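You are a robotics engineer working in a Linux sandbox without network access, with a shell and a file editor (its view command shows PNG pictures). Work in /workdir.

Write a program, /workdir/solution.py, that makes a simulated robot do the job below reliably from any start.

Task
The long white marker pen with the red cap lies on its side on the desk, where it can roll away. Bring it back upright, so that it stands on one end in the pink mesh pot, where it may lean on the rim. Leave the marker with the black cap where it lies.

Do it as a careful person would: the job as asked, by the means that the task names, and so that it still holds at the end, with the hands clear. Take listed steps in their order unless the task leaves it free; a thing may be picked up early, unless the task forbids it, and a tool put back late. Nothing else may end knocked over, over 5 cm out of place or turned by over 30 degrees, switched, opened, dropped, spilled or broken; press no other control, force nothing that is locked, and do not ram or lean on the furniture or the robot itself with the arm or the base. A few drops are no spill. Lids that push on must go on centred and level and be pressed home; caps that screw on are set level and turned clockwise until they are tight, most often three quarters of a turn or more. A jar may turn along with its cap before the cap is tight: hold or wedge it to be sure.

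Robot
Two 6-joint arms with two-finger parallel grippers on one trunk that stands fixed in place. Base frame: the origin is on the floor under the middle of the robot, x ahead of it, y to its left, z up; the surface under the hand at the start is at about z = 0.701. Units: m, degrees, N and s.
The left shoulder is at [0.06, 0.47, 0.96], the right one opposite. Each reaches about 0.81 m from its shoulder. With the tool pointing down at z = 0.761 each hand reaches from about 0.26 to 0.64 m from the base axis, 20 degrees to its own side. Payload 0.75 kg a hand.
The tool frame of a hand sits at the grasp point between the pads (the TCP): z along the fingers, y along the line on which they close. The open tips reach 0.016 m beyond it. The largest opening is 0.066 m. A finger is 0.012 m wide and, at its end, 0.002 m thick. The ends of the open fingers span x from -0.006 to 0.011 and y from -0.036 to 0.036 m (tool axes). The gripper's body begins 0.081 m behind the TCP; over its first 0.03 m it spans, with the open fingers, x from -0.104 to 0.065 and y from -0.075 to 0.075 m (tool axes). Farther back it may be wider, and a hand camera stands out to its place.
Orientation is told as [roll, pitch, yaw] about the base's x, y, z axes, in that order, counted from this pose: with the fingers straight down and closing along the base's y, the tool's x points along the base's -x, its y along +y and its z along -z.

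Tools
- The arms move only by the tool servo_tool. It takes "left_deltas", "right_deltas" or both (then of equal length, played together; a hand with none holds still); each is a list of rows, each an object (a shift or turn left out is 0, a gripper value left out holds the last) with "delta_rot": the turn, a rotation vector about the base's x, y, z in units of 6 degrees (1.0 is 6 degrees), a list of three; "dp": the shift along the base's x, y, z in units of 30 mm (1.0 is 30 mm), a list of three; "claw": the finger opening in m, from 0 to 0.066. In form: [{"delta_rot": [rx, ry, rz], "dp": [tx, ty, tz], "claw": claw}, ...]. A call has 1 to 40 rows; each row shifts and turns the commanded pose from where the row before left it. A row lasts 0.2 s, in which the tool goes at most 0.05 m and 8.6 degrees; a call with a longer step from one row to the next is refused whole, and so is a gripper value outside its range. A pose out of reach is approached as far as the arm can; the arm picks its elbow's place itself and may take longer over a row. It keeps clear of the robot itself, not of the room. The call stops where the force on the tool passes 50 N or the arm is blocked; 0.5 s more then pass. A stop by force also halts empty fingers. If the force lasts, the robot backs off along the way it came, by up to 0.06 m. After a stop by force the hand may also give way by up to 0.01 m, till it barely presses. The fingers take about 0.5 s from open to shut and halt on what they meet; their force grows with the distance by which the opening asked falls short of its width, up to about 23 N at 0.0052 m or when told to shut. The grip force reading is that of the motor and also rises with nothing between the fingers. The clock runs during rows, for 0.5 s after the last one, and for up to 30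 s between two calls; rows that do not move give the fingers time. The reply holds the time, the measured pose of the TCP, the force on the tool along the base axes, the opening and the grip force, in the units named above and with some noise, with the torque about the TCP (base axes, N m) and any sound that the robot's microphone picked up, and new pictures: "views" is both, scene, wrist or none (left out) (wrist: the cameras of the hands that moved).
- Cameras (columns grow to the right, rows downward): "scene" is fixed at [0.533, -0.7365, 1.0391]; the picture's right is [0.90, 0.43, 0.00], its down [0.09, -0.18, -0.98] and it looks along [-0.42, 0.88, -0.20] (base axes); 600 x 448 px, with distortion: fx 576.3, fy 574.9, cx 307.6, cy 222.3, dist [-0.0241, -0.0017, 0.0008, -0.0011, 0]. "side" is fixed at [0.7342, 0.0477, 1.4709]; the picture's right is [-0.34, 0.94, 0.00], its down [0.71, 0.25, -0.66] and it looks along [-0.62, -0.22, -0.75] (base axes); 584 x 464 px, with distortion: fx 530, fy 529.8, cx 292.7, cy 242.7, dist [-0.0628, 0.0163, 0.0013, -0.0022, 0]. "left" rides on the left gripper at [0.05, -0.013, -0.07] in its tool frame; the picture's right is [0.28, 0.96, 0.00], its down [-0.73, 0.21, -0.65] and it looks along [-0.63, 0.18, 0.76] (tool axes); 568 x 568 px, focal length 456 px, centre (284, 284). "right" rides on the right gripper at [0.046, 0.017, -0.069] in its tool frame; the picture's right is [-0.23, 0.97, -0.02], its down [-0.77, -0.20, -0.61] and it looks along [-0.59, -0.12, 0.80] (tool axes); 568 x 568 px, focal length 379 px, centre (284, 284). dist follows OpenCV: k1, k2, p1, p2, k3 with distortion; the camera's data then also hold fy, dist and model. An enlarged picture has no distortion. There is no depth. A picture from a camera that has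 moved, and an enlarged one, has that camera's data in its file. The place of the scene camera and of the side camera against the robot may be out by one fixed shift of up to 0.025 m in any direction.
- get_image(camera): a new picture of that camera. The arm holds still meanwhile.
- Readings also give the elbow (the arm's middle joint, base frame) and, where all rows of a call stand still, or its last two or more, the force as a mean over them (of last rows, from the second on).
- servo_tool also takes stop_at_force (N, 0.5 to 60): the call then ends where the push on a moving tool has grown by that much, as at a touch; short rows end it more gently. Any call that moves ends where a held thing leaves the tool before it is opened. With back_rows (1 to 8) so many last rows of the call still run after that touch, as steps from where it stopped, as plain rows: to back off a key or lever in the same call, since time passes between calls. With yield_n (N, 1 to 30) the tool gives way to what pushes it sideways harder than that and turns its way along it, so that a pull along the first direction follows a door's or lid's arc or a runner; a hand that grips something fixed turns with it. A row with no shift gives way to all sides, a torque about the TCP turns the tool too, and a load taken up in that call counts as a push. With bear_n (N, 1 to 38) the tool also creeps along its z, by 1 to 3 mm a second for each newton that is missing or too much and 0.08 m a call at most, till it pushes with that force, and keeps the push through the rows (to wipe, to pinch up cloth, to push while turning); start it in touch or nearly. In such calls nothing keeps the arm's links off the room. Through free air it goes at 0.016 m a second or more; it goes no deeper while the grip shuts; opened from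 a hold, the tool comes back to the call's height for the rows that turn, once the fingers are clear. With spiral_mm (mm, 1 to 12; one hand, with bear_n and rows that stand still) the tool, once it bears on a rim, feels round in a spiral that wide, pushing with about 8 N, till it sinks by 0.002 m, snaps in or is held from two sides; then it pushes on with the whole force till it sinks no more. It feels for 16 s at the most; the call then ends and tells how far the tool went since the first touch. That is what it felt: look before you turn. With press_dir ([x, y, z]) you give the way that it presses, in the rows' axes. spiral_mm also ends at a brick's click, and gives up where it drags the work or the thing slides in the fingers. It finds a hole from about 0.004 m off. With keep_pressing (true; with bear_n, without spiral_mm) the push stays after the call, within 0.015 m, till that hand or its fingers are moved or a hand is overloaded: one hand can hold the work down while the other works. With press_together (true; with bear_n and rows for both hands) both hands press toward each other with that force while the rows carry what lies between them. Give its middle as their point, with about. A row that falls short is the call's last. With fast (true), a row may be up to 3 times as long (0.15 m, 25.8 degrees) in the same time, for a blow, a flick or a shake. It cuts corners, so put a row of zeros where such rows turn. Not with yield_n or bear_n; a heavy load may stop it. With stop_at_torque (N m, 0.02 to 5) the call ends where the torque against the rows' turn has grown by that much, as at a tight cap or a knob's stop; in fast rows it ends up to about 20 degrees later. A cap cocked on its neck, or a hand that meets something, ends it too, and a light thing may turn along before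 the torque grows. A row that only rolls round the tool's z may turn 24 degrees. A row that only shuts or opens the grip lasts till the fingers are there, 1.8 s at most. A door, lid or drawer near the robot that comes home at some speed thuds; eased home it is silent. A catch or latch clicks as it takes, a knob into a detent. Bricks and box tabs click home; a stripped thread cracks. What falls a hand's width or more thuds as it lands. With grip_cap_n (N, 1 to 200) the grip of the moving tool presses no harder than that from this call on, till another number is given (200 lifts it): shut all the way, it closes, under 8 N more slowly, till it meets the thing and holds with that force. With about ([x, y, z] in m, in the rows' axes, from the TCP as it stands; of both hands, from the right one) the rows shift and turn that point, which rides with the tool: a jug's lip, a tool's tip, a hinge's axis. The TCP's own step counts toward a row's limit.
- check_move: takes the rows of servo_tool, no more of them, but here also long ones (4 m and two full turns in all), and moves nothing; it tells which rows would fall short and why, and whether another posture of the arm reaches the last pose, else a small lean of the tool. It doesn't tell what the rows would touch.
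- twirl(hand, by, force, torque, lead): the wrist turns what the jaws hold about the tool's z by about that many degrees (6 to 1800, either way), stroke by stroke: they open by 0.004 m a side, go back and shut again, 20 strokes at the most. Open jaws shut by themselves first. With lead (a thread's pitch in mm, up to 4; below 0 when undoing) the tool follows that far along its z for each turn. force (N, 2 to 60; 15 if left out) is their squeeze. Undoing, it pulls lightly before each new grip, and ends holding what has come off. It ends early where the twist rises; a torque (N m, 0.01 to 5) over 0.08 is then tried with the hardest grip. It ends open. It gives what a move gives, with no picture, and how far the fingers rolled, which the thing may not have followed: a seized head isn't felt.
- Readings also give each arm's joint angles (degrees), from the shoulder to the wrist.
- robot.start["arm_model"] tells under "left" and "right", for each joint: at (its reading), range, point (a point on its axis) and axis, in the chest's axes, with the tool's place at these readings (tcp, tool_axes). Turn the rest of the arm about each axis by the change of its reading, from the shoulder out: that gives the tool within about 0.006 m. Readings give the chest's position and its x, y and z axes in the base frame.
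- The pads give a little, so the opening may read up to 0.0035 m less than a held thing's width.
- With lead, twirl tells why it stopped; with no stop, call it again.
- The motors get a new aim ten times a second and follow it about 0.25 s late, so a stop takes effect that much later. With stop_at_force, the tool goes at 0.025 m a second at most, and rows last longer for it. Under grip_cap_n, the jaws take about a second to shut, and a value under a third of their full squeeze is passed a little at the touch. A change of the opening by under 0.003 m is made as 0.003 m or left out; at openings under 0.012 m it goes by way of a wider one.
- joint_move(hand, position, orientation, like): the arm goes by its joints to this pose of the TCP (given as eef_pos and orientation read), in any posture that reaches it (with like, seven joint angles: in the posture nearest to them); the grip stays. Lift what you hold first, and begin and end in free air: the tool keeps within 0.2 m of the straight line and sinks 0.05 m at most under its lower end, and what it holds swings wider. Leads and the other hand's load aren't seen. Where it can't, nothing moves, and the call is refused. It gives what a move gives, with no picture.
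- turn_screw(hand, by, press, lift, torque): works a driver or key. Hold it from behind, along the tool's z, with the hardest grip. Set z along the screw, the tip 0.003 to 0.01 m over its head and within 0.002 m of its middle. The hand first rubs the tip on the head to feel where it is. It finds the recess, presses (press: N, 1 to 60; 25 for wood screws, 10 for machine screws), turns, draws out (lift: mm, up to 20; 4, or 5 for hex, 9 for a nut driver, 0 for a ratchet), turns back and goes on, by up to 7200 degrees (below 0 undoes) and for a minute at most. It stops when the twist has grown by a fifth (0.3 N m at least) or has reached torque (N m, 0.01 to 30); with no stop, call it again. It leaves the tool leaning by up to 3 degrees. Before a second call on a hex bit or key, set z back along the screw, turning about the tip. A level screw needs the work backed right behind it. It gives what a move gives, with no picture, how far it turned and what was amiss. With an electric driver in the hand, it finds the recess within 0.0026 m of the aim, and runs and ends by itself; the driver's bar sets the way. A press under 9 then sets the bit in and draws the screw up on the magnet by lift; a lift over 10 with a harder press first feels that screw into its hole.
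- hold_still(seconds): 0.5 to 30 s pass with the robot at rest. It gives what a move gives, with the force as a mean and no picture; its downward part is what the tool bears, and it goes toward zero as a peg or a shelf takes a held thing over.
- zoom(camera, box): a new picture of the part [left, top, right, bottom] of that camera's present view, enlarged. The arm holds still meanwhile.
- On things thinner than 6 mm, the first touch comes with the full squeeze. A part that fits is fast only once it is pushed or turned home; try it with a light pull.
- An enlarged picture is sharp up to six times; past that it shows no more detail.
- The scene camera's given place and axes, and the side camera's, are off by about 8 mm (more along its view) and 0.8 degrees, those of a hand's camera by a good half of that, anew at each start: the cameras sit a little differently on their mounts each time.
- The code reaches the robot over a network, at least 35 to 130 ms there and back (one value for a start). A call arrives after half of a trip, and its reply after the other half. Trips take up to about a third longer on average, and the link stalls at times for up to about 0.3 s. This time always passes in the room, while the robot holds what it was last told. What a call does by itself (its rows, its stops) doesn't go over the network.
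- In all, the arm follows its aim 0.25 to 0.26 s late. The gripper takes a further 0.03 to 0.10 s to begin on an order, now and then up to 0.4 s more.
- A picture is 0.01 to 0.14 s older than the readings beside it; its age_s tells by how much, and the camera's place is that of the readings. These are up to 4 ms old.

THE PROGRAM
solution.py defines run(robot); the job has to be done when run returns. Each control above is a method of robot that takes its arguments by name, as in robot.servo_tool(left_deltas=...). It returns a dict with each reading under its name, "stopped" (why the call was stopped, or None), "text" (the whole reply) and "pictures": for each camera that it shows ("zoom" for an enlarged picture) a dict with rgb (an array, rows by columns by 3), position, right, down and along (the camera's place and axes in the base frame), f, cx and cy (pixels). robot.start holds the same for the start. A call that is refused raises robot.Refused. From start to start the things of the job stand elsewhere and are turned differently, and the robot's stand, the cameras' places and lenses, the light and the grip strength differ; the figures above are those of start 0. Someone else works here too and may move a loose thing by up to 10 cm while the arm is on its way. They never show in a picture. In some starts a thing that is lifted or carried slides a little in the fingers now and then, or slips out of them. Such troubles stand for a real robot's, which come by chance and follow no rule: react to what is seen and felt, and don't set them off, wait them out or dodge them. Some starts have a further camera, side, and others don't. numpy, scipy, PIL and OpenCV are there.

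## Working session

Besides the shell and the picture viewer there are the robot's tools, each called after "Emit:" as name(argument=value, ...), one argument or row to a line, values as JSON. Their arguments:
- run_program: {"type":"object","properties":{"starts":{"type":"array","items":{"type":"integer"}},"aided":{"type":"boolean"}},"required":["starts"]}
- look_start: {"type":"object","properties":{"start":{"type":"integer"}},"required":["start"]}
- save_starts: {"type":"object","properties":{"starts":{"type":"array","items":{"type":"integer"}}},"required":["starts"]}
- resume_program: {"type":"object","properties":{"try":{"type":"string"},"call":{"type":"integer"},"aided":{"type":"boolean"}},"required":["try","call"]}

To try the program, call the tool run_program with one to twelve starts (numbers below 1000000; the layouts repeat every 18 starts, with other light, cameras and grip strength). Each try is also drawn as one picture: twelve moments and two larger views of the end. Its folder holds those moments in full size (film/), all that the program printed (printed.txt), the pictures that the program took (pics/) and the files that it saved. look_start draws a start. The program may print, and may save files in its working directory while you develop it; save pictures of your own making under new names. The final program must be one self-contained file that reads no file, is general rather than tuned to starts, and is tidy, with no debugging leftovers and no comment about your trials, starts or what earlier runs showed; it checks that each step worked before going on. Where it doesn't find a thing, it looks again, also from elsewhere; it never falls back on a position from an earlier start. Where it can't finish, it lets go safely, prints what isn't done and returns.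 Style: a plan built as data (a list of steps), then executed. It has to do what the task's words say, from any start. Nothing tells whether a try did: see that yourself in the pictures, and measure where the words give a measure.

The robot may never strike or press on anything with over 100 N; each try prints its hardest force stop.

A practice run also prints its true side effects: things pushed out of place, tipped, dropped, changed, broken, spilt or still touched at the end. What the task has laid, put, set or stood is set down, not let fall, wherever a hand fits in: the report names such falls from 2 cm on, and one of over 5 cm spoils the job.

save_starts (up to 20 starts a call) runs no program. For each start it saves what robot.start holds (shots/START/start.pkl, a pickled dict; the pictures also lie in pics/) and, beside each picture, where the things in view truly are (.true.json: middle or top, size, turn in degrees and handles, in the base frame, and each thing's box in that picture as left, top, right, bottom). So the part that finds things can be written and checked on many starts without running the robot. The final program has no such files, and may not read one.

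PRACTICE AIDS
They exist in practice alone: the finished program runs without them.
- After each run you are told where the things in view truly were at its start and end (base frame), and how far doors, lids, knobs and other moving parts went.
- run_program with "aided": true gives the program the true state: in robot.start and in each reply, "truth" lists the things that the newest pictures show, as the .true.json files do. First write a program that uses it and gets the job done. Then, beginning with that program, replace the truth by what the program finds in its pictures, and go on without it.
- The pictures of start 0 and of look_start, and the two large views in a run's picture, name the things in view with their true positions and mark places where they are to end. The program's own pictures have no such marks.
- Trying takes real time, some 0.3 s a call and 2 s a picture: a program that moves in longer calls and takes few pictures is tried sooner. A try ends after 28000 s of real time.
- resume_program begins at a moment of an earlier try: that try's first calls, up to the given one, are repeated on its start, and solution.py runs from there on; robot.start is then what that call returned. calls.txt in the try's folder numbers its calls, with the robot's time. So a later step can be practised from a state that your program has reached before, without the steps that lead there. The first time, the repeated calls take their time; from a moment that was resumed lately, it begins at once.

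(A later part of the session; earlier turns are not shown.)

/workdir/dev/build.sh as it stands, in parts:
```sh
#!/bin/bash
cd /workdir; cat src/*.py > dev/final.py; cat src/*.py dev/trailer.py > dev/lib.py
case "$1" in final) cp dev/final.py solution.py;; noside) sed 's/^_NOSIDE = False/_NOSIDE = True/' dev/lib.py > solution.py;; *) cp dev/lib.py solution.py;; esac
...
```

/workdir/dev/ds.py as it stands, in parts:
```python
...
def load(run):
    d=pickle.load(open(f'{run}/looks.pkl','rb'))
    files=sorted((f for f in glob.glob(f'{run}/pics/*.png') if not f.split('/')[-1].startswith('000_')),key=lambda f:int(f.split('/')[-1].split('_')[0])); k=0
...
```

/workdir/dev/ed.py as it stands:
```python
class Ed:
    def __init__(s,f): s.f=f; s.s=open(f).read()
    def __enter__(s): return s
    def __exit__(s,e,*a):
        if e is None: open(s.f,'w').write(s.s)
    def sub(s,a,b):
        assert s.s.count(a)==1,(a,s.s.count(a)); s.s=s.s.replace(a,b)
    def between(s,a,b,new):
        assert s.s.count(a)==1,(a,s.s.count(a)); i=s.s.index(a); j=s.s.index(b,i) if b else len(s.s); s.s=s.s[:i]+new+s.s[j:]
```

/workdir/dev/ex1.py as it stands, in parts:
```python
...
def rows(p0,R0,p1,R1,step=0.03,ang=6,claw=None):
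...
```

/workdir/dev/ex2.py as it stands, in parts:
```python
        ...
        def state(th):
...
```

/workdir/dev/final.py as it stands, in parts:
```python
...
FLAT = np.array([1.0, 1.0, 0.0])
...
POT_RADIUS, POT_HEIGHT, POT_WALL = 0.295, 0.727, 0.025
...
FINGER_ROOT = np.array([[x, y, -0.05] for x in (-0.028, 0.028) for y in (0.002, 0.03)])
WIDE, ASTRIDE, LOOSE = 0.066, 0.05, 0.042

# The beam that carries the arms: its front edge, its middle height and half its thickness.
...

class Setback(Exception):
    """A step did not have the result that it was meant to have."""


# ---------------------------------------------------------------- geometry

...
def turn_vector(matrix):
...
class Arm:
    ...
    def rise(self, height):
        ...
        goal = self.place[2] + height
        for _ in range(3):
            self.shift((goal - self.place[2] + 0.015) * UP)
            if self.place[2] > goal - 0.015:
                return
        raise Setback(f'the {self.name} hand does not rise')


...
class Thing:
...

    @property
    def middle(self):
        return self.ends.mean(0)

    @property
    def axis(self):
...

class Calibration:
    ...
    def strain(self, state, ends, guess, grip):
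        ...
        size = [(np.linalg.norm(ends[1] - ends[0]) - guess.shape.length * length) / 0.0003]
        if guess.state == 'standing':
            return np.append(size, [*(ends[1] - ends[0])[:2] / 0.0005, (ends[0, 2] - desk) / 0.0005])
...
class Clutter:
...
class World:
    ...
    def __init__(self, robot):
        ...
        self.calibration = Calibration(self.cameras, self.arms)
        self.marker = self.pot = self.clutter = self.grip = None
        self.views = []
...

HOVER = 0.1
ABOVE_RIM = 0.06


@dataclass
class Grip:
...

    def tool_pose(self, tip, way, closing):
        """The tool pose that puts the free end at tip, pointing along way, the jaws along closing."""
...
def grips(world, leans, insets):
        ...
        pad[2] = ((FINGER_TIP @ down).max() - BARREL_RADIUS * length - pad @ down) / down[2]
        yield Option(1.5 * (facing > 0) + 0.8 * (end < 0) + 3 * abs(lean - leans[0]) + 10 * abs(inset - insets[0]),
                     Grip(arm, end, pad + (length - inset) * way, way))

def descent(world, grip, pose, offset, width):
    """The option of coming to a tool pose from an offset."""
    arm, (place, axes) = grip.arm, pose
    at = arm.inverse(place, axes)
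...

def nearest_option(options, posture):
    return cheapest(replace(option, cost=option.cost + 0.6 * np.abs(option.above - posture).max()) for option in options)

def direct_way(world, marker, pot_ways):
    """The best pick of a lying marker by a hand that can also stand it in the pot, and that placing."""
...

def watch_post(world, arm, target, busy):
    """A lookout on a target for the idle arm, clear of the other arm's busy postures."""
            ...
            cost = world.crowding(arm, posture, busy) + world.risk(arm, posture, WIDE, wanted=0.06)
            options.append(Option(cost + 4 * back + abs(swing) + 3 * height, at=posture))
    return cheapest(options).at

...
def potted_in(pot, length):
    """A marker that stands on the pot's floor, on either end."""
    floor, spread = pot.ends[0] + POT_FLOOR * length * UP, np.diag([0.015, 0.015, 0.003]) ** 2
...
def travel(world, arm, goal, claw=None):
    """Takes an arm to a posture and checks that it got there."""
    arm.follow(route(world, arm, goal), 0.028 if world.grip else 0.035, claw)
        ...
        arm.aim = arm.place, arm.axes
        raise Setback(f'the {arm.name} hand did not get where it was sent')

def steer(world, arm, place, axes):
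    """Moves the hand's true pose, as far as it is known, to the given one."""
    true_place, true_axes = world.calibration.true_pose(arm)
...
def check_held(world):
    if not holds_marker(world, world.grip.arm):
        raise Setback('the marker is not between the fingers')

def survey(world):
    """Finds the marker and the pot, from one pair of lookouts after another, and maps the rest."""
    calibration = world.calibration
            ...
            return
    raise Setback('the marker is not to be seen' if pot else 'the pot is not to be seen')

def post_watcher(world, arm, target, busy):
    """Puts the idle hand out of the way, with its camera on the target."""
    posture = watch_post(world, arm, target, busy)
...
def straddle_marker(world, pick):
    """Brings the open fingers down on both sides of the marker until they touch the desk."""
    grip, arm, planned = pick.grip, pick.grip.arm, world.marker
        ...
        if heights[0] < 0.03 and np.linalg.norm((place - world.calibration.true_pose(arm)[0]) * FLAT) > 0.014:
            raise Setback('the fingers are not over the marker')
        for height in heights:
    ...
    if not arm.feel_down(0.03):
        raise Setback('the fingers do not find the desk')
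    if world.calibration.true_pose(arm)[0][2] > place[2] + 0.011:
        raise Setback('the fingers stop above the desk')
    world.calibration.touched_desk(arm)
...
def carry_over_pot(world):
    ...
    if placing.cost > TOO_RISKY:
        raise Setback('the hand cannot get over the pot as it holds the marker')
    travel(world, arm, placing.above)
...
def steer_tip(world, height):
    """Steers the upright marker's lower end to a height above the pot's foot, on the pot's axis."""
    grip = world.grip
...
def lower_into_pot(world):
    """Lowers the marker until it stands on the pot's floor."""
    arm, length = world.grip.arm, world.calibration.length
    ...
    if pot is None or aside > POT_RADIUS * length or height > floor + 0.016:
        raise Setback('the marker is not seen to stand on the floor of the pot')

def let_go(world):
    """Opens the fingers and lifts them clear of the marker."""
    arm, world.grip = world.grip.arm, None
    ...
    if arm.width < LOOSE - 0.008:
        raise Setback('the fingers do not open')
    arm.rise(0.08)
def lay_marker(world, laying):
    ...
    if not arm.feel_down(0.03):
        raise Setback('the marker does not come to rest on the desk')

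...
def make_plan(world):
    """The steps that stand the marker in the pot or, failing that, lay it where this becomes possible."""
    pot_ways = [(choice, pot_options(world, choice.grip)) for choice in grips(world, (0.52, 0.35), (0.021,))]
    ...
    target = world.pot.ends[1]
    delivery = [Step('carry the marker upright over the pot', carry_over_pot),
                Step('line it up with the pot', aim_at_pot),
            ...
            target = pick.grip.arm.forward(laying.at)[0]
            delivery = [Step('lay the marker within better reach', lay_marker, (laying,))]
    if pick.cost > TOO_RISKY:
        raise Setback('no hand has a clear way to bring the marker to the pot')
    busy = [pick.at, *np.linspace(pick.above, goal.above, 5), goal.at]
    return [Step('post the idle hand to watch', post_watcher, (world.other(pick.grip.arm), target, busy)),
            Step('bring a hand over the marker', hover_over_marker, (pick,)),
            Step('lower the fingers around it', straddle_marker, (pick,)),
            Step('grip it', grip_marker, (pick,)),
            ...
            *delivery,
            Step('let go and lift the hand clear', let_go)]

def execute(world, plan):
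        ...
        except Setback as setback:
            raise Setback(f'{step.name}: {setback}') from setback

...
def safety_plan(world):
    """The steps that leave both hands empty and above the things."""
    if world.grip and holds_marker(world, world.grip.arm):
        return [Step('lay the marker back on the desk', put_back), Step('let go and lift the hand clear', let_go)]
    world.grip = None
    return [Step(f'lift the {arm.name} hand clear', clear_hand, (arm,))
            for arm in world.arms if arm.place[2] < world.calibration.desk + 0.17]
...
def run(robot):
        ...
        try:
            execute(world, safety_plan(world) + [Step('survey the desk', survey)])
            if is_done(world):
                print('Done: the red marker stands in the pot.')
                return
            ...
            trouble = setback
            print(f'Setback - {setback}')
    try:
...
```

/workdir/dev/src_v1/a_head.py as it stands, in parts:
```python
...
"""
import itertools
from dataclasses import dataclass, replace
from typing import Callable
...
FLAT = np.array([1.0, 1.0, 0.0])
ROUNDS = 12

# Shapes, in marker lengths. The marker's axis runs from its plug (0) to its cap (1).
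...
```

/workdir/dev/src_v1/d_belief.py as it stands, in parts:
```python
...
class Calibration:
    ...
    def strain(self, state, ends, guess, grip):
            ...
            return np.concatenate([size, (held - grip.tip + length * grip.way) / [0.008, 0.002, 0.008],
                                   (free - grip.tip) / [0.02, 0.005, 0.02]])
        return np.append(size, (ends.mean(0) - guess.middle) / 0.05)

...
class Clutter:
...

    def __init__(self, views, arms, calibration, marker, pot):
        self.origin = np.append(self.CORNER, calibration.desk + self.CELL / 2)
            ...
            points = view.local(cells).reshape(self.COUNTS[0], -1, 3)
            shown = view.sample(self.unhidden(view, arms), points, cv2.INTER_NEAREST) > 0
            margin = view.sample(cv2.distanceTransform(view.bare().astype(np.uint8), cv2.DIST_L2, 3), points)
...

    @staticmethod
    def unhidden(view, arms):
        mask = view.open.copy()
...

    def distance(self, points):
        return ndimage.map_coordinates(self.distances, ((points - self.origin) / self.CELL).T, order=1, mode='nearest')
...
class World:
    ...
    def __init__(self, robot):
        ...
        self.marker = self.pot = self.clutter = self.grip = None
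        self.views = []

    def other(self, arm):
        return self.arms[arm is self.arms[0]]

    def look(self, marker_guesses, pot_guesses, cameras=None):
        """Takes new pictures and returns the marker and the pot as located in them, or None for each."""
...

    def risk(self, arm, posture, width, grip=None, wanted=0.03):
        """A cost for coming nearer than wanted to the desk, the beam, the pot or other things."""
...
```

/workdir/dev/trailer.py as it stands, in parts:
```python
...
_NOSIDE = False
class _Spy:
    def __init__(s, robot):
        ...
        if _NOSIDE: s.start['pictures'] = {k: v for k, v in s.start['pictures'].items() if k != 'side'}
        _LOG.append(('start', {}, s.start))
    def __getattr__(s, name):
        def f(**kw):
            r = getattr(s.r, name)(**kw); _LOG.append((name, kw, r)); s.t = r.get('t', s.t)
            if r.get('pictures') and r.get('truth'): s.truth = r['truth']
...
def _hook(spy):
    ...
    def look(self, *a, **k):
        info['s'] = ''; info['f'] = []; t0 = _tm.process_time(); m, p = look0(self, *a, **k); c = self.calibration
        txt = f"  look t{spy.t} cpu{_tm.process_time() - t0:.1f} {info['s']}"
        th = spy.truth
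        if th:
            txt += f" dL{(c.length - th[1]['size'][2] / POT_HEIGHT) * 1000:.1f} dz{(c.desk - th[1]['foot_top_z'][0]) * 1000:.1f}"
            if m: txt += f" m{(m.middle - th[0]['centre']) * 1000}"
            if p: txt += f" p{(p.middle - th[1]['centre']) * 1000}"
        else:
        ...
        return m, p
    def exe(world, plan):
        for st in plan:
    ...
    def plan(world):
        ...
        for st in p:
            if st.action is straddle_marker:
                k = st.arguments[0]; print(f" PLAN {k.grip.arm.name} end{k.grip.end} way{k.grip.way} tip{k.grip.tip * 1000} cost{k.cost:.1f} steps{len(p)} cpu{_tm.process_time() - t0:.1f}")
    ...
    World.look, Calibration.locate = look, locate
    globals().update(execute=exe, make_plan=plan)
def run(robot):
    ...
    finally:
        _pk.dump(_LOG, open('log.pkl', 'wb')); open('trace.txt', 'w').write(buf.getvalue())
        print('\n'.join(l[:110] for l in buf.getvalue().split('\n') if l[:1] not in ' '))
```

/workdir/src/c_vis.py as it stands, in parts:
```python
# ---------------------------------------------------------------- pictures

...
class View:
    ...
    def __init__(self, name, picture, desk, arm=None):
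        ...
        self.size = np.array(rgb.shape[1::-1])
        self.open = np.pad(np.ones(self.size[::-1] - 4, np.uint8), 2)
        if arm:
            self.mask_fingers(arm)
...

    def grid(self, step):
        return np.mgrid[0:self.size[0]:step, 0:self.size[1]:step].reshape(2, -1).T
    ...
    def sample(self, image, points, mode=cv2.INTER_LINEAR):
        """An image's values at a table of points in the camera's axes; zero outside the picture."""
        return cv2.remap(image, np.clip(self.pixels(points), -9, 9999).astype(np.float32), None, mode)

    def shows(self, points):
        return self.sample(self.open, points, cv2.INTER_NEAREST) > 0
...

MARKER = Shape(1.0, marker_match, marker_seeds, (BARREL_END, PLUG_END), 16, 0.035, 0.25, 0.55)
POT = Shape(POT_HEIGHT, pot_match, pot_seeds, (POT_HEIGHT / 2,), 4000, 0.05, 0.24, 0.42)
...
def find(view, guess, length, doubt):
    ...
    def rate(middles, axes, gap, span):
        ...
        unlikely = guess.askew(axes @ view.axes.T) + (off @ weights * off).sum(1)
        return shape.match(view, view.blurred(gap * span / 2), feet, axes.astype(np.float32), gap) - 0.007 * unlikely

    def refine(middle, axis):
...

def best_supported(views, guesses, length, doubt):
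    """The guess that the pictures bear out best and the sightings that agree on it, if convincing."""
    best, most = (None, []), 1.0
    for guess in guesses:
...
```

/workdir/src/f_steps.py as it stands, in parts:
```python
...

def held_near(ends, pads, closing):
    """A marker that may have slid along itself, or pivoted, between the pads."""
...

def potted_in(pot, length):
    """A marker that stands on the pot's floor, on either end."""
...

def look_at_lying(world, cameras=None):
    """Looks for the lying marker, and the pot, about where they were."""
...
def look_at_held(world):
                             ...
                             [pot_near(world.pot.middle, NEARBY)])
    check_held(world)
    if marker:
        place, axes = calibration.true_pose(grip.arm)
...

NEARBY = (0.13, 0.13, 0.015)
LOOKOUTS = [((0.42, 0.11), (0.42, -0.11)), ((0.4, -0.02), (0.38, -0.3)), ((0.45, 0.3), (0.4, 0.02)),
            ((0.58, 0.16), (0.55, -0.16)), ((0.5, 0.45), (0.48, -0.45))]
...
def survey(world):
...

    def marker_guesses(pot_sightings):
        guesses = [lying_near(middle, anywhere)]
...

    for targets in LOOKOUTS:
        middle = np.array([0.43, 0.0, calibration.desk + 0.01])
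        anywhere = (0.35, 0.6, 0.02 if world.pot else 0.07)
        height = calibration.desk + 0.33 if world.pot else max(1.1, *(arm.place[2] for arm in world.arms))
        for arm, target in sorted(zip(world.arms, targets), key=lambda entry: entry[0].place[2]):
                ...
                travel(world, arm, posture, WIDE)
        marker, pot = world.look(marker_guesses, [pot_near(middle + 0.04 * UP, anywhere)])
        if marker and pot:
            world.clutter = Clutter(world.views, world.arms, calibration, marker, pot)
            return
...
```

View /tmp/a.png

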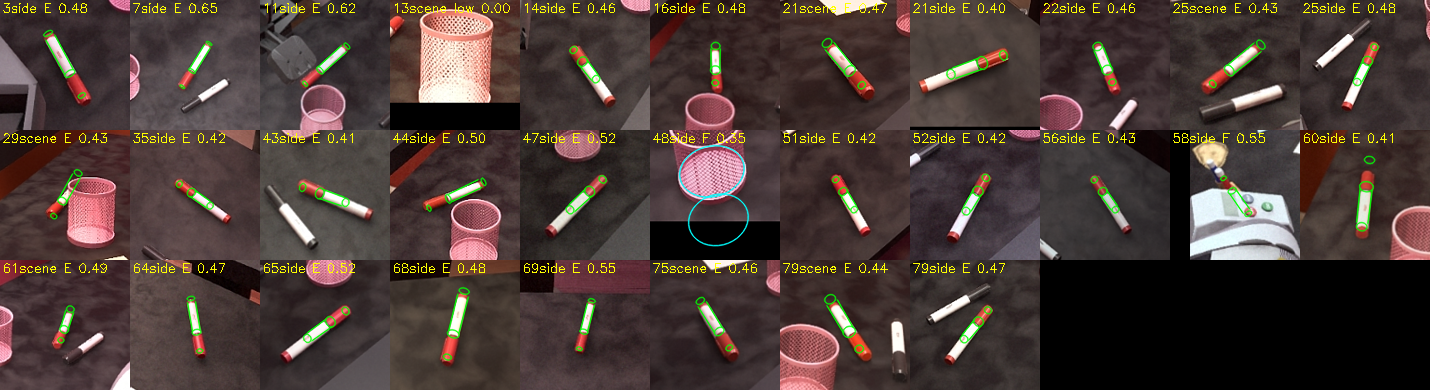

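```bash
cd /workdir && python3 - <<'EOF'
import sys; sys.path.insert(0,'dev')
from ds import *
for run in ('runs/008_start5','runs/009_start7'):
    for l in load(run)[-3:]: print(l['id'],l['kind'],l['truth'][0]['centre'],l['truth'][0]['foot_top_z'],l['truth'][1]['centre'],l['truth'][1]['foot_top_z'],l['truth'][1]['tilt'])
EOF
python3 dev/calls.py 008_start5 44 63; python3 dev/at.py /tmp/a.png 420 008_start5:57 2>&1 | tail -1
```

```text
5:44 up [0.522, -0.03, 0.887] [0.826, 0.947] [0.528, -0.017, 0.749] [0.706, 0.793] 0
5:57 inpot [0.522, -0.026, 0.77] [0.709, 0.83] [0.528, -0.017, 0.749] [0.706, 0.793] 0
5:74 potted [0.542, -0.014, 0.767] [0.707, 0.827] [0.529, -0.021, 0.749] [0.706, 0.793] 0
7:43 up [0.408, -0.009, 0.859] [0.799, 0.919] [0.405, -0.013, 0.732] [0.689, 0.776] 0
7:56 inpot [0.413, -0.008, 0.752] [0.692, 0.813] [0.406, -0.015, 0.732] [0.689, 0.776] 0
7:68 potted [0.414, -0.012, 0.752] [0.693, 0.812] [0.406, -0.015, 0.732] [0.689, 0.776] 0
44.1   truth [0.522, -0.03, 0.887] 31.0 91 [0.826, 0.947]
47.0 l 2 d [  3.1   7.2 -21.9]  p [521.2  -5.3 893. ] [-0.9, 59.3, 164.9] F [2.4, -4.6, 3.8] w 0.0138 32.7 
48.0 l 2 d [ -0.9  -0.4 -21.9]  p [521.   -4.1 870.6] [-1.6, 58.7, 164.5] F [0.1, 0.2, 4.0] w 0.0138 32.7 
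49.1 l 2 d [ -0.7  -1.7 -22.1]  p [521.9  -4.6 848.9] [-0.9, 59.3, 165.0] F [3.1, -4.1, 3.8] w 0.0138 32.9 
50.2 l 2 d [ -1.6  -1.2 -21.9]  p [519.3  -3.5 823.7] [-1.5, 58.6, 164.6] F [-5.9, 8.8, 5.0] w 0.0138 33.4 
51.0 l 1 d [  1.   -2.3 -12.3]  p [518.1  -3.9 809.3] [-1.9, 58.4, 164.2] F [-10.6, 15.1, 6.6] w 0.0138 33.4 
51.9 l 1 d [ 0.  0. -3.]  p [518.4  -4.5 806.2] [-1.9, 58.4, 164.1] F [-11.1, 15.9, 7.2] w 0.0138 33.3 
52.7 l 1 d [ 0.  0. -3.]  p [518.3  -4.4 804. ] [-1.8, 58.5, 164.2] F [-9.0, 12.2, 6.2] w 0.0138 33.0 
53.5 l 1 d [ 0.  0. -3.]  p [518.4  -4.1 800.2] [-1.9, 58.4, 164.1] F [-10.3, 14.2, 7.2] w 0.0138 32.9 
54.4 l 1 d [ 0.  0. -3.]  p [518.6  -4.9 798.8] [-1.9, 58.6, 164.1] F [-10.5, 14.8, 8.1] w 0.0138 33.1 
55.4 l 1 d [ 0.  0. -3.]  p [519.6  -6.3 798.7] [-1.5, 58.9, 164.4] F [-10.9, 15.2, 9.1] w 0.0138 33.3 
56.2 l 1 d [0. 0. 7.]  p [519.5  -7.2 798.6] [-1.8, 59.0, 164.1] F [-0.5, 4.5, 3.3] w 0.0138 32.9 
57.4   truth [0.522, -0.026, 0.77] 58.0 90 [0.709, 0.83]
60.6 l 3 d [0. 0. 0.] 0.042 p [518.6  -6.5 797.3] [-1.8, 58.6, 164.3] F [-1.4, 1.6, 0.8] w 0.0418 0.1 
62.5 l 5 d [ 0.  0. 95.]  p [517.   -6.1 868.4] [-4.2, 56.9, 161.9] F [4.5, -6.8, -7.1] w 0.0418 0.1 
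KeyError: 'rgb'
```

```bash
cd /workdir && PYTHONPATH=dev python3 - <<'EOF'
from ed import Ed
with Ed('src/a_head.py') as e:
    e.sub("import itertools\n","import copy\nimport itertools\nfrom collections import Counter\n")
    e.sub("ROUNDS = 12\n","")
with Ed('src/c_vis.py') as e:
    e.sub('''        return shape.match(view, view.blurred(gap * span / 2), feet, axes.astype(np.float32), gap) - 0.007 * unlikely
''','''        match = shape.match(view, view.blurred(gap * span / 2), feet, axes.astype(np.float32), gap)
        return match - 0.007 * unlikely - 0.03 * np.maximum(unlikely - 12, 0)
''')
    e.sub("16, 0.035, 0.25, 0.55)","16, 0.035, 0.3, 0.6)")
    e.sub("        self.open = np.pad(np.ones(self.size[::-1] - 4, np.uint8), 2)\n","        self.open = np.ones(self.size[::-1], np.uint8)\n")
    e.sub("    def grid(self, step):",'''    def unmasked(self):
        view = copy.copy(self)
        view.open = np.ones_like(self.open)
        return view

    def grid(self, step):''')
    e.sub('''a table of points in the camera's axes; zero outside the picture."""
        return cv2.remap(image, np.clip(self.pixels(points), -9, 9999).astype(np.float32), None, mode)''','''a table of points in the camera's axes; zero outside the picture."""
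        pixels = self.pixels(points).astype(np.float32)
        pixels[(pixels < 0) | (pixels > self.size - 1)] = -9
        return cv2.remap(image, pixels, None, mode)''')
    e.sub("def best_supported(views, guesses, length, doubt):","def best_supported(views, guesses, length, doubt, enough=1.0):")
    e.sub("(None, []), 1.0","(None, []), enough")
with Ed('src/d_belief.py') as e:
    e.sub("(free - grip.tip) / [0.02, 0.005, 0.02]])","(free - grip.tip) / [0.03, 0.005, 0.03]])")
    e.sub("(ends.mean(0) - guess.middle) / 0.05)","(ends[guess.anchor] - guess.place) / 0.03)")
    e.sub("def __init__(self, views, arms, calibration, marker, pot):","def __init__(self, views, calibration, marker, pot):")
    e.sub("view.sample(self.unhidden(view, arms), points, cv2.INTER_NEAREST) > 0","view.shows(points)")
    e.between("    @staticmethod\n    def unhidden","    def distance(","")
    e.sub("        self.views = []\n\n","        self.views, self.tried = [], Counter()\n\n")
    e.between("    def look(self,","    def risk(",'''    def look(self, pot_guess, marker_guesses):
        """Takes new pictures and returns the marker and the pot as located in them, or None for each.

        The pot is found first and lines the cameras up; marker_guesses makes its guesses from that pot.
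        """
        calibration = self.calibration
        reply = self.robot.hold_still(seconds=0.5)
        for arm in self.arms:
            arm.read(reply)
        calibration.age()
        pictures = {name: self.robot.get_image(camera=name)['pictures'][name] for name in self.cameras}
        self.views = [View(name, picture, calibration.desk, calibration.arms.get(name))
                      for name, picture in pictures.items()]
        self.place_cameras(calibration)
        for view in self.views:
            view.mask_robot(self.arms)
        pot = best_supported(self.views, [pot_guess], calibration.length, calibration.doubt)
        trial = copy.copy(calibration)
        guesses = marker_guesses(trial.locate([pot], None)[0] if pot[1] else None, trial)
        self.place_cameras(trial)
        views = [view.unmasked() if self.grip and view.name == self.grip.arm.name else view for view in self.views]
        marker = best_supported(views, guesses, trial.length, trial.doubt, 0.4 if self.grip else 1.0)
        findings = [finding for finding in (marker, pot) if finding[1]]
        things = calibration.locate(findings, self.grip) if findings else []
        self.place_cameras(calibration)
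        marker, pot = (things.pop(0) if group else None for _, group in (marker, pot))
        self.marker, self.pot = marker or self.marker, pot or self.pot
        return marker, pot

    def place_cameras(self, calibration):
        for view in self.views:
            view.place, view.axes = calibration.camera_pose(view)

''')
with Ed('src/f_steps.py') as e:
    e.between("def held_near(","def potted_in(",'''def held_in(grip, calibration):
    """A marker that may have slid along itself, or pivoted, between the pads."""
    place, axes = calibration.true_pose(grip.arm)
    plug, cap = grip.held_ends(place, axes, calibration.length)
    axis, closing = unit(cap - plug), axes[:, 1]
    inset = (place + 0.008 * axes[:, 2] - plug) @ axis
    spread = 0.003 ** 2 * np.eye(3) + 0.008 ** 2 * np.outer(axis, axis)
    return Guess(MARKER, 'held', inset / calibration.length, plug + inset * axis, spread,
                 axis, np.eye(3) / 0.6 + np.outer(closing, closing) / 0.05)


''')
    e.between("def look_at_lying(","    check_held(world)\n    if marker:",'''def look_around(world):
    """Looks for the pot and the marker anywhere on the desk, and for the marker in the pot."""
    middle = np.array([0.43, 0.0, world.calibration.desk + 0.01])
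    anywhere = (0.2, 0.35, 0.012 if world.pot else 0.05)

    def marker_guesses(pot, calibration):
        return [lying_near(middle, anywhere)] + (potted_in(pot, calibration.length) if pot and world.tried else [])

    return world.look(pot_near(middle + 0.04 * UP, anywhere), marker_guesses)


def look_at_lying(world):
    """Looks for the lying marker, and the pot, about where they were."""
    marker, _ = world.look(pot_near(world.pot.middle, NEARBY), lambda *_: [lying_near(world.marker.middle, NEARBY)])
    if marker is None:
        raise Setback('the marker is not seen where it was')
    return marker


def look_at_held(world):
    """Looks at the marker in the hand and at the pot, and brings the grip up to date."""
    grip, calibration = world.grip, world.calibration
    marker, pot = world.look(pot_near(world.pot.middle, NEARBY), lambda _, trial: [held_in(grip, trial)])
''')
    e.sub("NEARBY = (0.13, 0.13, 0.015)\n","NEARBY = (0.07, 0.07, 0.008)\n")
    e.between("    def marker_guesses(pot_sightings):","    for targets in LOOKOUTS","")
    e.between("        middle = np.array([0.43, 0.0, calibration.desk + 0.01])","        height = ","")
    e.sub("world.look(marker_guesses, [pot_near(middle + 0.04 * UP, anywhere)])","look_around(world)")
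    e.sub("world.views, world.arms, calibration","world.views, calibration")
EOF
dev/build.sh
cat > dev/rp.py <<'EOF'
# replays the looks of logged runs through the present perception; dev/rp.py pattern [-v] [-noside]
import sys; sys.path.insert(0,'dev')
from ds import *
np.set_printoptions(precision=1,suppress=True,linewidth=200)
def replay(run,noside=False,most=14):
    looks=load(run)[:most]; cur={}
    class R:
        start=dict(looks[0]['start'],pictures={v['name']:0 for v in looks[0]['views'] if not(noside and v['name']=='side')})
        def hold_still(s,**k): return cur['l']['reply']
        def get_image(s,camera):
            v=[v for v in cur['l']['views'] if v['name']==camera][0]; return {'pictures':{camera:dict(v['pic'],rgb=cv2.imread(v['file'])[:,:,::-1])}}
    w=S.World(R()); loc0=S.Calibration.locate
    def locate(self,findings,grip):
        before=[list(g) for _,g in findings]; out=loc0(self,findings,grip)
        cur['s']=' | '.join(gu.state[:4]+' '+' '.join(f"{s.view.name[:2]}{s.score*100:.0f}{'' if any(s is x for x in g) else 'X'}" for s in b) for (gu,g),b in zip(findings,before)); cur['f']=before
        return out
    S.Calibration.locate=locate
    try:
        for l in looks:
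            cur.update(l=l,s='',f=[]); c=w.calibration
            if l['holder']:
                if not w.grip:
                    arm=c.arms[l['holder']]; arm.read(l['reply']); c.touched_desk(arm); p,A=c.true_pose(arm); e=(w.marker.ends-p)@A; end=1 if np.linalg.norm(e[1])<np.linalg.norm(e[0]) else -1
                    free,held=e[::end]*[1,0,1]; w.grip=S.Grip(arm,end,free,S.unit(free-held)); w.tried[0]+=1
                    if 'grip' in l: w.grip=S.Grip(arm,*l['grip'])
                try: m,p=S.look_at_held(w)
                except S.Setback: continue
            else:
                w.grip=None; g=l['guesses'][0]; wide=(g[2][0]>0.2 if np.ndim(g[1]) else g[3][0,0]>0.01)
                if wide or w.marker is None: m,p=S.look_around(w)
                else: m,p=w.look(S.pot_near(w.pot.middle,S.NEARBY),lambda *_:[S.lying_near(w.marker.middle,S.NEARBY)])
            yield l,w,m,p,cur
    finally: S.Calibration.locate=loc0
if __name__=='__main__':
    E={}
    for f in sorted(glob.glob(sys.argv[1]+'/looks.pkl')):
        for l,w,m,p,cur in replay(f[:-10],'-noside' in sys.argv):
            e=1000*(m.middle-p.middle-np.subtract(l['truth'][0]['centre'],l['truth'][1]['centre'])) if m and p and l['truth'] else None
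            if e is not None: E.setdefault(l['kind'],[]).append(e)
            if '-v' in sys.argv or not(m and p) or (e is not None and np.linalg.norm(e)>11) or (l['truth'] and (m.state=='potted')!=(l['kind']=='potted')): print(l['id'],l['kind'],cur['s'],e)
    for k,x in E.items(): print(k,len(x),'rms',np.sqrt(np.mean(np.square(x),0)),'mean',np.mean(x,0))
EOF
time (python3 dev/rp.py 'runs/00[789]*' > /tmp/r1.txt 2>&1 & python3 dev/rp.py 'runs/00[789]*' -noside > /tmp/r2.txt 2>&1; wait); cat /tmp/r1.txt; echo; cat /tmp/r2.txt
```

```text
6:18 lying stan sc52 si47 le29 ri55 None
lying 88 rms [2.3 2.9 0.8] mean [ 0.4  0.6 -0.4]
flat 25 rms [2.5 3.7 2.4] mean [ 1.   0.2 -1.2]
up 37 rms [1.4 2.4 2.6] mean [ 0.7  0.7 -0. ]
inpot 14 rms [1.4 1.9 1.8] mean [ 0.  -0.4 -0.7]
potted 18 rms [1.3 1.6 1.4] mean [-0.3 -0.1 -0.7]

6:18 lying stan sc52 le29 ri55 None
13:5 lying lyin sc71 le71 | stan le50 ri42 [-11.3   1.4  -1.5]
7:56 inpot stan sc37 ri47 None
9:5 lying lyin sc63 le65 ri39 | stan sc53 ri47 [  1.8 -12.1   1.1]
9:14 lying lyin sc72 le77 ri76 | stan sc55 ri43 [ -0.3 -14.    1.2]
9:19 lying lyin sc72 le75 ri75 | stan sc55 ri43 [ -0.3 -13.4   1.3]
9:29 flat held sc47 le60 ri51 | stan sc55 ri43 [  1.3 -13.    2.1]
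9:35 flat held sc48 le49 ri46 | stan sc55 ri43 [  1.7 -12.7   3.1]
lying 88 rms [3.6 4.1 0.8] mean [ 0.3  0.1 -0.4]
flat 25 rms [3.1 5.2 2.6] mean [ 1.2  0.5 -0.8]
up 37 rms [1.7 2.8 2.6] mean [0.5 0.5 0.5]
inpot 13 rms [1.5 2.2 1.6] mean [-0.2 -0.4 -0.3]
potted 18 rms [1.3 1.6 1.3] mean [-0.3  0.3 -0.9]
real	6m16.898s
user	11m6.352s
sys	0m2.651s
```

```bash
cd /workdir && cat > dev/st.py <<'EOF'
# statistics of grips and of moves by the other person
import sys; sys.path.insert(0,'dev')
from ds import *
lat=[]
for f in sorted(glob.glob(sys.argv[1]+'/looks.pkl')):
    ls=[l for l in load(f[:-10]) if l['truth']]
    for a,b in zip(ls,ls[1:]):
        d=np.subtract(b['truth'][0]['centre'],a['truth'][0]['centre'])[:2]; dp=np.subtract(b['truth'][1]['centre'],a['truth'][1]['centre'])[:2]
        if a['kind']=='lying' and b['kind']=='flat': lat.append(round(1000*np.linalg.norm(d)))
        if a['kind']=='lying'==b['kind'] and np.linalg.norm(d)>0.004: print(b['id'],'marker moved',(d*1000).round(),a['truth'][0]['yaw'],b['truth'][0]['yaw'],'to pot',round(1000*np.hypot(*np.subtract(b['truth'][0]['centre'],b['truth'][1]['centre'])[:2])))
        if np.linalg.norm(dp)>0.0025: print(b['id'],b['kind'],'pot moved',(dp*1000).round())
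print(sorted(lat))
EOF
python3 dev/st.py 'runs/00[789]*'
```

```text
5:74 potted pot moved [ 1. -4.]
6:18 marker moved [30. 89.] 94.0 91.0 to pot 231
13:20 marker moved [-12. -84.] 81.0 81.0 to pot 146
15:57 marker moved [ 25. -49.] -13.0 -14.0 to pot 189
16:19 marker moved [80. 59.] -64.0 -54.0 to pot 276
17:19 marker moved [ 67. -43.] -96.0 -86.0 to pot 161
[0, 0, 0, 0, 0, 1, 1, 1, 1, 1, 1, 1, 1, 1, 2, 2, 2, 2, 2, 2, 2, 3, 4, 5, 5, 11, 18]
```

```bash
cd /workdir && cat > src/f_steps.py <<'EOF'
# ---------------------------------------------------------------- looking

def lying_near(middle, reach):
    return Guess(MARKER, 'lying', 0.5, middle, np.diag(reach) ** 2, np.zeros(3), np.diag(UP) / 0.05)


def pot_near(middle, reach):
    return Guess(POT, 'standing', POT_HEIGHT / 2, middle, np.diag(reach) ** 2, UP, np.eye(3) / 0.045)


def held_in(grip, calibration):
    """A marker that may have slid along itself, or pivoted, between the pads."""
    place, axes = calibration.true_pose(grip.arm)
    plug, cap = grip.held_ends(place, axes, calibration.length)
    axis, closing = unit(cap - plug), axes[:, 1]
    inset = (place + 0.008 * axes[:, 2] - plug) @ axis
    spread = 0.003 ** 2 * np.eye(3) + 0.008 ** 2 * np.outer(axis, axis)
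    return Guess(MARKER, 'held', inset / calibration.length, plug + inset * axis, spread,
                 axis, np.eye(3) / 0.6 + np.outer(closing, closing) / 0.05)


def potted_in(pot, length):
    """A marker that stands on the pot's floor, on either end."""
    floor, spread = pot.ends[0] + POT_FLOOR * length * UP, np.diag([0.015, 0.015, 0.003]) ** 2
    return [Guess(MARKER, 'potted', end, floor, spread, axis, np.eye(3) / 0.45) for end, axis in ((0, UP), (1, -UP))]


def look_around(world):
    """Looks for the pot and the marker anywhere on the desk and, once it has been handled, in the pot."""
    middle = np.array([0.43, 0.0, world.calibration.desk + 0.01])
    anywhere = (0.2, 0.35, 0.012 if world.clutter else 0.05)

    def marker_guesses(pot, calibration):
        return [lying_near(middle, anywhere)] + (potted_in(pot, calibration.length) if pot and world.pick else [])

    return world.look(pot_near(middle + 0.04 * UP, anywhere), marker_guesses)


def look_at_lying(world):
    """Looks for the lying marker, and the pot, about where they were."""
    return world.look(pot_near(world.pot.middle, NEARBY), lambda *_: [lying_near(world.marker.middle, NEARBY)])


def look_at_held(world):
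    """Looks at the marker in the hand and at the pot, and brings the grip up to date."""
    grip = world.grip
    marker, pot = world.look(pot_near(world.pot.middle, NEARBY), lambda _, trial: [held_in(grip, trial)])
    check_held(world)
    if marker:
        place, axes = world.calibration.true_pose(grip.arm)
        free, gripped = (marker.ends[::grip.end] - place) @ axes
        world.grip = replace(grip, tip=free, way=unit(free - gripped))
    return marker, pot


def holds_marker(world):
    return world.grip is not None and 0.07 < world.grip.arm.width / world.calibration.length < 0.19


def check_held(world):
    if not holds_marker(world):
        raise Setback('the marker is not between the fingers')


def tip_from_pot(world):
    """How far the held marker's free end is from the pot's axis, and how high above the desk."""
    place, axes = world.calibration.true_pose(world.grip.arm)
    off = place + axes @ world.grip.tip - world.pot.ends[0]
    return np.hypot(*off[:2]), off[2]


def stands_in_pot(world):
    """Whether the marker was last seen on one end on the pot's floor."""
    marker, length = world.marker, world.calibration.length
    foot = marker.ends[marker.ends[:, 2].argmin()] - world.pot.ends[0]
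    return (marker.state == 'potted' and abs(marker.axis[2]) > 0.7
            and np.hypot(*foot[:2]) < POT_RADIUS * length and foot[2] < 0.2 * length)


# ---------------------------------------------------------------- steps

def travel(world, arm, goal, claw=None):
    """Takes an arm to a posture and checks that it got there."""
    arm.follow(route(world, arm, goal), 0.028 if world.grip else 0.035, claw)
    place, axes = arm.forward(goal)[:2]
    if np.linalg.norm(place - arm.place) > 0.05 or np.linalg.norm(turn_vector(axes @ arm.axes.T)) > 0.2:
        raise Setback(f'the {arm.name} hand did not get where it was sent')


def steer(world, arm, place, axes):
    """Moves the hand's true pose, as far as it is known, to the given one."""
    true_place, true_axes = world.calibration.true_pose(arm)
    arm.shift(place - true_place, turn_vector(axes @ true_axes.T))


def survey(world):
    """Finds the marker and the pot, from one pair of lookouts after another, and maps the rest."""
    calibration = world.calibration
    for targets in LOOKOUTS:
        height = calibration.desk + 0.33 if world.clutter else 1.13
        for arm, target in sorted(zip(world.arms, targets), key=lambda entry: entry[0].place[2]):
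            posture = lookout(arm, np.append(target, calibration.desk), height)
            if posture is not None:
                travel(world, arm, posture, WIDE)
        marker, pot = look_around(world)
        if marker and pot and (marker.state == 'lying' or stands_in_pot(world)):
            world.clutter = Clutter(world.views, calibration, marker, pot)
            return
    raise Lost('the marker is not to be seen' if pot else 'the pot is not to be seen')


def post_watcher(world, arm, target, busy, elsewhere=False):
    """Puts the idle hand out of the way, with its camera on the target."""
    post = watch_post(world, arm, target, busy, elsewhere)
    if post.at is not None:
        travel(world, arm, post.at)


def hover_over_marker(world, pick):
    world.pick = pick
    world.tried[pick.grip.kind] += 1
    travel(world, pick.grip.arm, pick.above, ASTRIDE)


def straddle_marker(world):
    """Brings the open fingers down on both sides of the marker until they touch the desk."""
    grip, planned = world.pick.grip, (world.marker, world.pot)
    for heights, allowed in (((0.055, 0.034), np.inf), ((0.018, 0.008), 0.014)):
        marker, _ = look_at_lying(world)
        if marker is None:
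            raise Setback('the marker is not seen where it was')
        for name, now, before in zip(('marker', 'pot'), (marker, world.pot), planned):
            if np.linalg.norm(now.ends - before.ends, axis=1).max() > 0.03:
                raise Setback(f'the {name} is not where the plan had it')
        place, axes = grip.level_pose(marker)
        if np.linalg.norm((place - world.calibration.true_pose(grip.arm)[0]) * FLAT) > allowed:
            raise Setback('the fingers are not over the marker')
        for height in heights:
            steer(world, grip.arm, place + height * UP, axes)
    if not grip.arm.feel_down(0.035):
        raise Setback('the fingers do not find the desk')
    if world.calibration.true_pose(grip.arm)[0][2] > place[2] + 0.011:
        raise Setback('the fingers stop above the desk')
    world.calibration.touched_desk(grip.arm)


def grip_marker(world):
    """Shuts the fingers and checks by their opening and by sight that they have the marker."""
    world.pick.grip.arm.set_jaws(0.0)
    world.grip = world.pick.grip
    if not holds_marker(world) or look_at_held(world)[0] is None:
        world.grip = None
        raise Setback('the red marker is not seen between the fingers')


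def lift_marker(world):
    """Lifts the marker until its free end, too, is clear of the desk."""
    world.grip.arm.rise(0.05)
    look_at_held(world)
    world.grip.arm.rise(0.05 - tip_from_pot(world)[1])
    check_held(world)


def carry_over_pot(world, elsewhere=False):
    """Turns the marker upright on the way to a place above the pot; elsewhere asks for new views of it."""
    arm, other = world.grip.arm, world.other(world.grip.arm)
    placing = nearest_option(pot_options(world, world.grip), arm.posture, elsewhere)
    if placing.cost > TOO_RISKY:
        raise Setback('the hand cannot get over the pot as it holds the marker')
    busy = [*np.linspace(arm.posture, placing.above, 4), placing.at]
    if elsewhere or world.crowding(other, other.posture, busy) > 1:
        post_watcher(world, other, world.pot.ends[1], busy, elsewhere)
    travel(world, arm, placing.above)
    check_held(world)


def steer_tip(world, height):
    """Steers the upright marker's lower end to a height above the pot's foot, on the pot's axis."""
    grip = world.grip
    closing = world.calibration.true_pose(grip.arm)[1][:, 1]
    steer(world, grip.arm, *grip.tool_pose(world.pot.ends[0] + height * UP, -UP, closing))
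    check_held(world)


def enter_pot(world):
    """Lines the marker up with the pot's mouth and dips it in, looking again after every move."""
    rim = POT_HEIGHT * world.calibration.length
    for _ in range(10):
        marker, pot = look_at_held(world)
        aside, height = tip_from_pot(world)
        seen = marker is not None and pot is not None
        if seen and aside < 0.018 and height < rim - 0.003:
            return
        if not seen or aside > (0.04 if height > rim + 0.008 else 0.018) or abs(marker.axis[2]) < 0.95:
            world.grip.arm.rise(rim + ABOVE_RIM - height)
            carry_over_pot(world, elsewhere=not seen)
        elif aside < 0.01 and height < rim + 0.04:
            steer_tip(world, rim - 0.018)
        else:
            steer_tip(world, rim + 0.022)
    raise Setback('the marker is not seen to enter the pot')


def lower_into_pot(world):
    """Lowers the marker until it stands on the pot's floor."""
    length = world.calibration.length
    floor = POT_FLOOR * length
    while (height := tip_from_pot(world)[1]) > floor + 0.016:
        goal = max(height - 0.02, floor + 0.009)
        steer_tip(world, goal)
        if tip_from_pot(world)[1] > height - 0.4 * (height - goal):
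            break
    for _ in range(2):
        rests = world.grip.arm.feel_down(tip_from_pot(world)[1] - floor + 0.009)
        look_at_held(world)
        aside, height = tip_from_pot(world)
        if aside < POT_RADIUS * length and height < floor + (0.014 if rests else 0.005):
            return
    raise Setback('the marker is not seen to stand on the floor of the pot')


def let_go(world):
    """Opens the fingers and lifts them clear of the marker."""
    arm = world.grip.arm
    arm.set_jaws(LOOSE)
    if arm.width < LOOSE - 0.006:
        raise Setback('the fingers do not open')
    world.grip = None
    arm.rise(0.1)


def lay_marker(world, laying):
    """Carries the marker to a resting place and lowers it onto the desk, the hand leaning as at the pick."""
    planned = world.pick.grip
    arm = planned.arm
    travel(world, arm, laying.above)
    look_at_held(world)
    place, axes = arm.forward(laying.at)[:2]
    sag = max((axes @ (planned.tip - world.grip.tip))[2], 0)
    for height in (0.05, 0.025, 0.009):
        steer(world, arm, place + (height + sag) * UP, axes)
    check_held(world)
    if not arm.feel_down(0.03 + sag):
        raise Setback('the marker does not come to rest on the desk')


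def put_back(world):
    """Lays a marker that is still in the hand on a bare part of the desk, or else where it came from."""
    arm, length = world.grip.arm, world.calibration.length
    aside, height = tip_from_pot(world)
    arm.rise((POT_HEIGHT * length if aside < length else 0) + 0.05 - height)
    options = [replace(world.pick, cost=TOO_RISKY)]
    for cost, place in resting_places(world):
        laying = level_option(world, world.pick.grip, place)
        if laying.grip:
            options.append(replace(laying, cost=laying.cost + cost))
    lay_marker(world, nearest_option(options, arm.posture))


def rest_marker(world):
    """Lowers the marker straight down until it rests on something."""
    if not world.grip.arm.feel_down(tip_from_pot(world)[1] + 0.03):
        raise Setback('the marker finds nothing to rest on')


def clear_hand(world, arm):
    """Opens a hand that is down among the things and lifts it."""
    arm.set_jaws(max(LOOSE, min(arm.width, ASTRIDE)))
    arm.rise(0.08)


# ---------------------------------------------------------------- the plan

@dataclass
class Step:
    name: str
    action: Callable
    arguments: tuple = ()


SURVEY = Step('survey the desk', survey)
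LET_GO = Step('let go and lift the hand clear', let_go)


def make_plan(world):
    """The steps that stand the marker in the pot or, failing that, lay it where this becomes possible."""
    pot_ways = [(choice, pot_options(world, choice.grip)) for choice in grips(world, (0.52, 0.35), (0.021,))]
    pot_ways = [(choice, options) for choice, options in pot_ways if options]
    pick, goal = direct_way(world, world.marker, pot_ways)
    target = world.pot.ends[1]
    delivery = [Step('carry the marker upright over the pot', carry_over_pot),
                Step('dip it into the pot', enter_pot),
                Step('lower it to the floor of the pot', lower_into_pot)]
    if pick.cost > GOOD_ENOUGH:
        relay_pick, laying = relay_way(world, pot_ways)
        if relay_pick.cost + RELAY_COST < pick.cost:
            pick, goal = relay_pick, laying
            target = pick.grip.arm.forward(laying.at)[0]
            delivery = [Step('lay the marker within better reach', lay_marker, (laying,))]
    if pick.cost > TOO_RISKY:
        raise Lost('no hand has a clear way to bring the marker to the pot')
    busy = [pick.at, *np.linspace(pick.above, goal.above, 5), goal.at]
    return [Step('post the idle hand to watch', post_watcher, (world.other(pick.grip.arm), target, busy)),
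            Step('bring a hand over the marker', hover_over_marker, (pick,)),
            Step('lower the fingers around it', straddle_marker),
            Step('grip it', grip_marker),
            Step('lift it', lift_marker),
            *delivery,
            LET_GO]


def safety_plan(world):
    """The steps that leave both hands empty and above the things."""
    if holds_marker(world):
        return [Step('lay the marker back on the desk', put_back), LET_GO]
    world.grip = None
    return [Step(f'lift the {arm.name} hand clear', clear_hand, (arm,))
            for arm in world.arms if arm.place[2] < world.calibration.desk + 0.16]


def last_resort_plan(world):
    return [Step('rest the marker where it is', rest_marker), LET_GO] if holds_marker(world) else []


def execute(world, plan):
    for step in plan:
        try:
            step.action(world, *step.arguments)
        except Setback as setback:
            raise type(setback)(f'{step.name}: {setback}') from setback


def run(robot):
    world, times_lost = World(robot), 0
    for rounds_left in range(ROUNDS, -1, -1):
        try:
            execute(world, safety_plan(world) + [SURVEY])
            if stands_in_pot(world):
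                print('Done: the red marker stands in the pot.')
                return
            if rounds_left:
                execute(world, make_plan(world))
        except Setback as setback:
            print(f'Setback - {setback}')
            times_lost += isinstance(setback, Lost)
            if times_lost == MOST_LOST:
                break
    for plan in (safety_plan, last_resort_plan):
        try:
            execute(world, plan(world))
        except Setback as setback:
            print(f'Setback - {setback}')
    print('Not done: the red marker has not been seen to stand in the pot.')
EOF
PYTHONPATH=dev python3 - <<'EOF'
from ed import Ed
with Ed('src/a_head.py') as e:
    e.sub("WIDE, ASTRIDE, LOOSE = 0.066, 0.05, 0.042\n","\n# Openings of the fingers: for looking, for coming down on the marker, for letting go.\nWIDE, ASTRIDE, LOOSE = 0.066, 0.046, 0.035\n")
    e.sub('''

class Setback(Exception):
    """A step did not have the result that it was meant to have."""
''','''
# Places on the desk (x, y) that the left and the right hand's cameras search, one pair after another.
LOOKOUTS = [((0.42, 0.11), (0.42, -0.11)), ((0.4, -0.02), (0.38, -0.3)), ((0.45, 0.3), (0.4, 0.02)),
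            ((0.58, 0.16), (0.55, -0.16)), ((0.5, 0.45), (0.48, -0.45))]
NEARBY = (0.07, 0.07, 0.008)
HOVER, ABOVE_RIM = 0.1, 0.06

# Bounds on the cost of a way to do the job, and on how often the job is attempted.
GOOD_ENOUGH, TOO_RISKY, RELAY_COST = 5.0, 16.0, 1.5
ROUNDS, MOST_LOST = 24, 4


class Setback(Exception):
    """A step did not have the result that it was meant to have."""


class Lost(Setback):
    """A thing, or a way to it, was not found."""
''')
with Ed('src/b_arm.py') as e:
    e.between("        for _ in range(3):\n            self.shift((goal","        raise Setback(f'the {self.name} hand does not rise')",'''        for _ in range(4):
            if self.place[2] > goal - 0.015:
                return
            self.shift((goal - self.place[2] + 0.012) * UP)
''')
with Ed('src/d_belief.py') as e:
    e.sub("self.clutter = self.grip = None","self.clutter = self.pick = self.grip = None")
with Ed('src/e_plan.py') as e:
    e.sub("HOVER = 0.1\nABOVE_RIM = 0.06\n\n\n","")
    e.sub("    def tool_pose(self, tip, way, closing):","""    @property
    def kind(self):
        return self.arm.name, self.end, self.way[0] > 0

    def tool_pose(self, tip, way, closing):""")
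    e.between("        yield Option(1.5","\n\ndef descent",'''        grip = Grip(arm, end, pad + (length - inset) * way, way)
        unusual = 1.5 * (facing > 0) + 0.8 * (end < 0) + 3 * abs(lean - leans[0]) + 10 * abs(inset - insets[0])
        yield Option(unusual + 0.3 * min(world.tried[grip.kind], 6), grip)
''')
    e.between("def nearest_option(","def direct_way",'''def sameness(a, b):
    """A cost for two postures being so alike that they give the same views."""
    return 3.0 * (np.abs(a - b).max() < 0.35)


def nearest_option(options, posture, elsewhere=False):
    """The cheapest option, counting the way from a posture and, if asked, shunning that posture."""
    return cheapest(replace(option, cost=option.cost + 0.6 * np.abs(option.above - posture).max()
                            + elsewhere * sameness(option.above, posture)) for option in options)


''')
    e.sub("def watch_post(world, arm, target, busy):","def watch_post(world, arm, target, busy, elsewhere):")
    e.sub("""            options.append(Option(cost + 4 * back + abs(swing) + 3 * height, at=posture))
    return cheapest(options).at""","""            cost += 4 * back + abs(swing) + 3 * height + elsewhere * sameness(posture, arm.posture)
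            options.append(Option(cost, at=posture))
    return cheapest(options)""")
with Ed('dev/trailer.py') as e:
    e.sub("_LOG.append((name, kw, r)); s.t","_LOG.append((name, kw, _strip(r))); s.t")
    e.sub("_LOG.append(('start', {}, s.start))","_LOG.append(('start', {}, _strip(s.start)))")
    e.sub("class _Spy:","""_LOOKS = []
def _strip(r): return dict(r, pictures={n: {k: v for k, v in p.items() if k != 'rgb'} for n, p in (r.get('pictures') or {}).items()})
class _Spy:""")
    e.sub("        info['s'] = ''; info['f'] = []; t0","        grip = self.grip; n0 = len(_LOG); info['g'] = []; info['b'] = None\n        info['s'] = ''; info['f'] = []; t0")
    e.sub("        th = spy.truth\n","""        th = spy.truth
        _LOOKS.append(dict(t=spy.t, truth=th[:2] if th else None, guesses=info['g'], length=c.length, doubt=c.doubt, desk=c.desk, holder=grip and grip.arm.name,
            grip=grip and (grip.end, grip.tip, grip.way), reply=_LOG[n0][2], marker=m and m.ends, pot=p and p.ends,
            views=[dict(name=v.name, pic=_LOG[n0 + 1 + i][2]['pictures'][v.name], before=info['b'][i], after=(v.place, v.axes)) for i, v in enumerate(self.views)]))
""")
    e.sub("    def exe(world, plan):","""    bs0 = best_supported
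    def bs(views, guesses, *a):
        info['b'] = [(v.place, v.axes) for v in views]; info['g'] = [(g.state, g.anchor, g.place, g.spread, g.axis, g.stiffness) for g in guesses][::-1][::-1] if not info['g'] else info['g'] + [(g.state, g.anchor, g.place, g.spread, g.axis, g.stiffness) for g in guesses]
        return bs0(views, guesses, *a)
    def exe(world, plan):""")
    e.sub("is straddle_marker","is hover_over_marker")
    e.sub("make_plan=plan)","make_plan=plan, best_supported=bs)")
    e.sub("_pk.dump(_LOG, open('log.pkl', 'wb'));","_pk.dump(_LOG, open('log.pkl', 'wb')); _pk.dump(dict(start=_LOG[0][2], looks=_LOOKS), open('looks.pkl', 'wb'));")
EOF
cat > dev/at.py <<'EOF'
# dev/at.py out size run:t [run:t ...]  -> tiles the pictures of the look at time t
import sys; sys.path.insert(0,'dev')
from ds import *
out=sys.argv[1]; sz=int(sys.argv[2]); rows=[]
for a in sys.argv[3:]:
    run,t=a.split(':'); l=min(load('runs/'+run),key=lambda x:abs(x['t']-float(t))); ims=[]
    for v in l['views']:
        im=cv2.imread(v['file']); h,w=im.shape[:2]; k=sz/max(h,w); im=cv2.resize(im,(int(w*k),int(h*k)),interpolation=cv2.INTER_AREA)
        c=np.zeros((sz,sz,3),np.uint8); c[:im.shape[0],:im.shape[1]]=im; cv2.putText(c,f"{run} {l['t']} {v['name']}",(4,16),0,0.5,(0,255,0),1); ims.append(c)
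    while len(ims)<4: ims.append(ims[0]*0)
    rows.append(np.hstack(ims))
cv2.imwrite(out,np.vstack(rows))
EOF
cat > dev/T <<'EOF'
#!/bin/bash
cut -c1-185 /workdir/runs/$1/trace.txt | sed 's/ eL.*//; s/cpu[0-9.]* //' | grep -v 'step post\|step bring\|step survey\|step lower the f\|step grip it'
EOF
chmod +x dev/T; dev/build.sh; python3 -m pyflakes dev/final.py 2>&1 | head
```

```text
python3.13: No module named pyflakes
```

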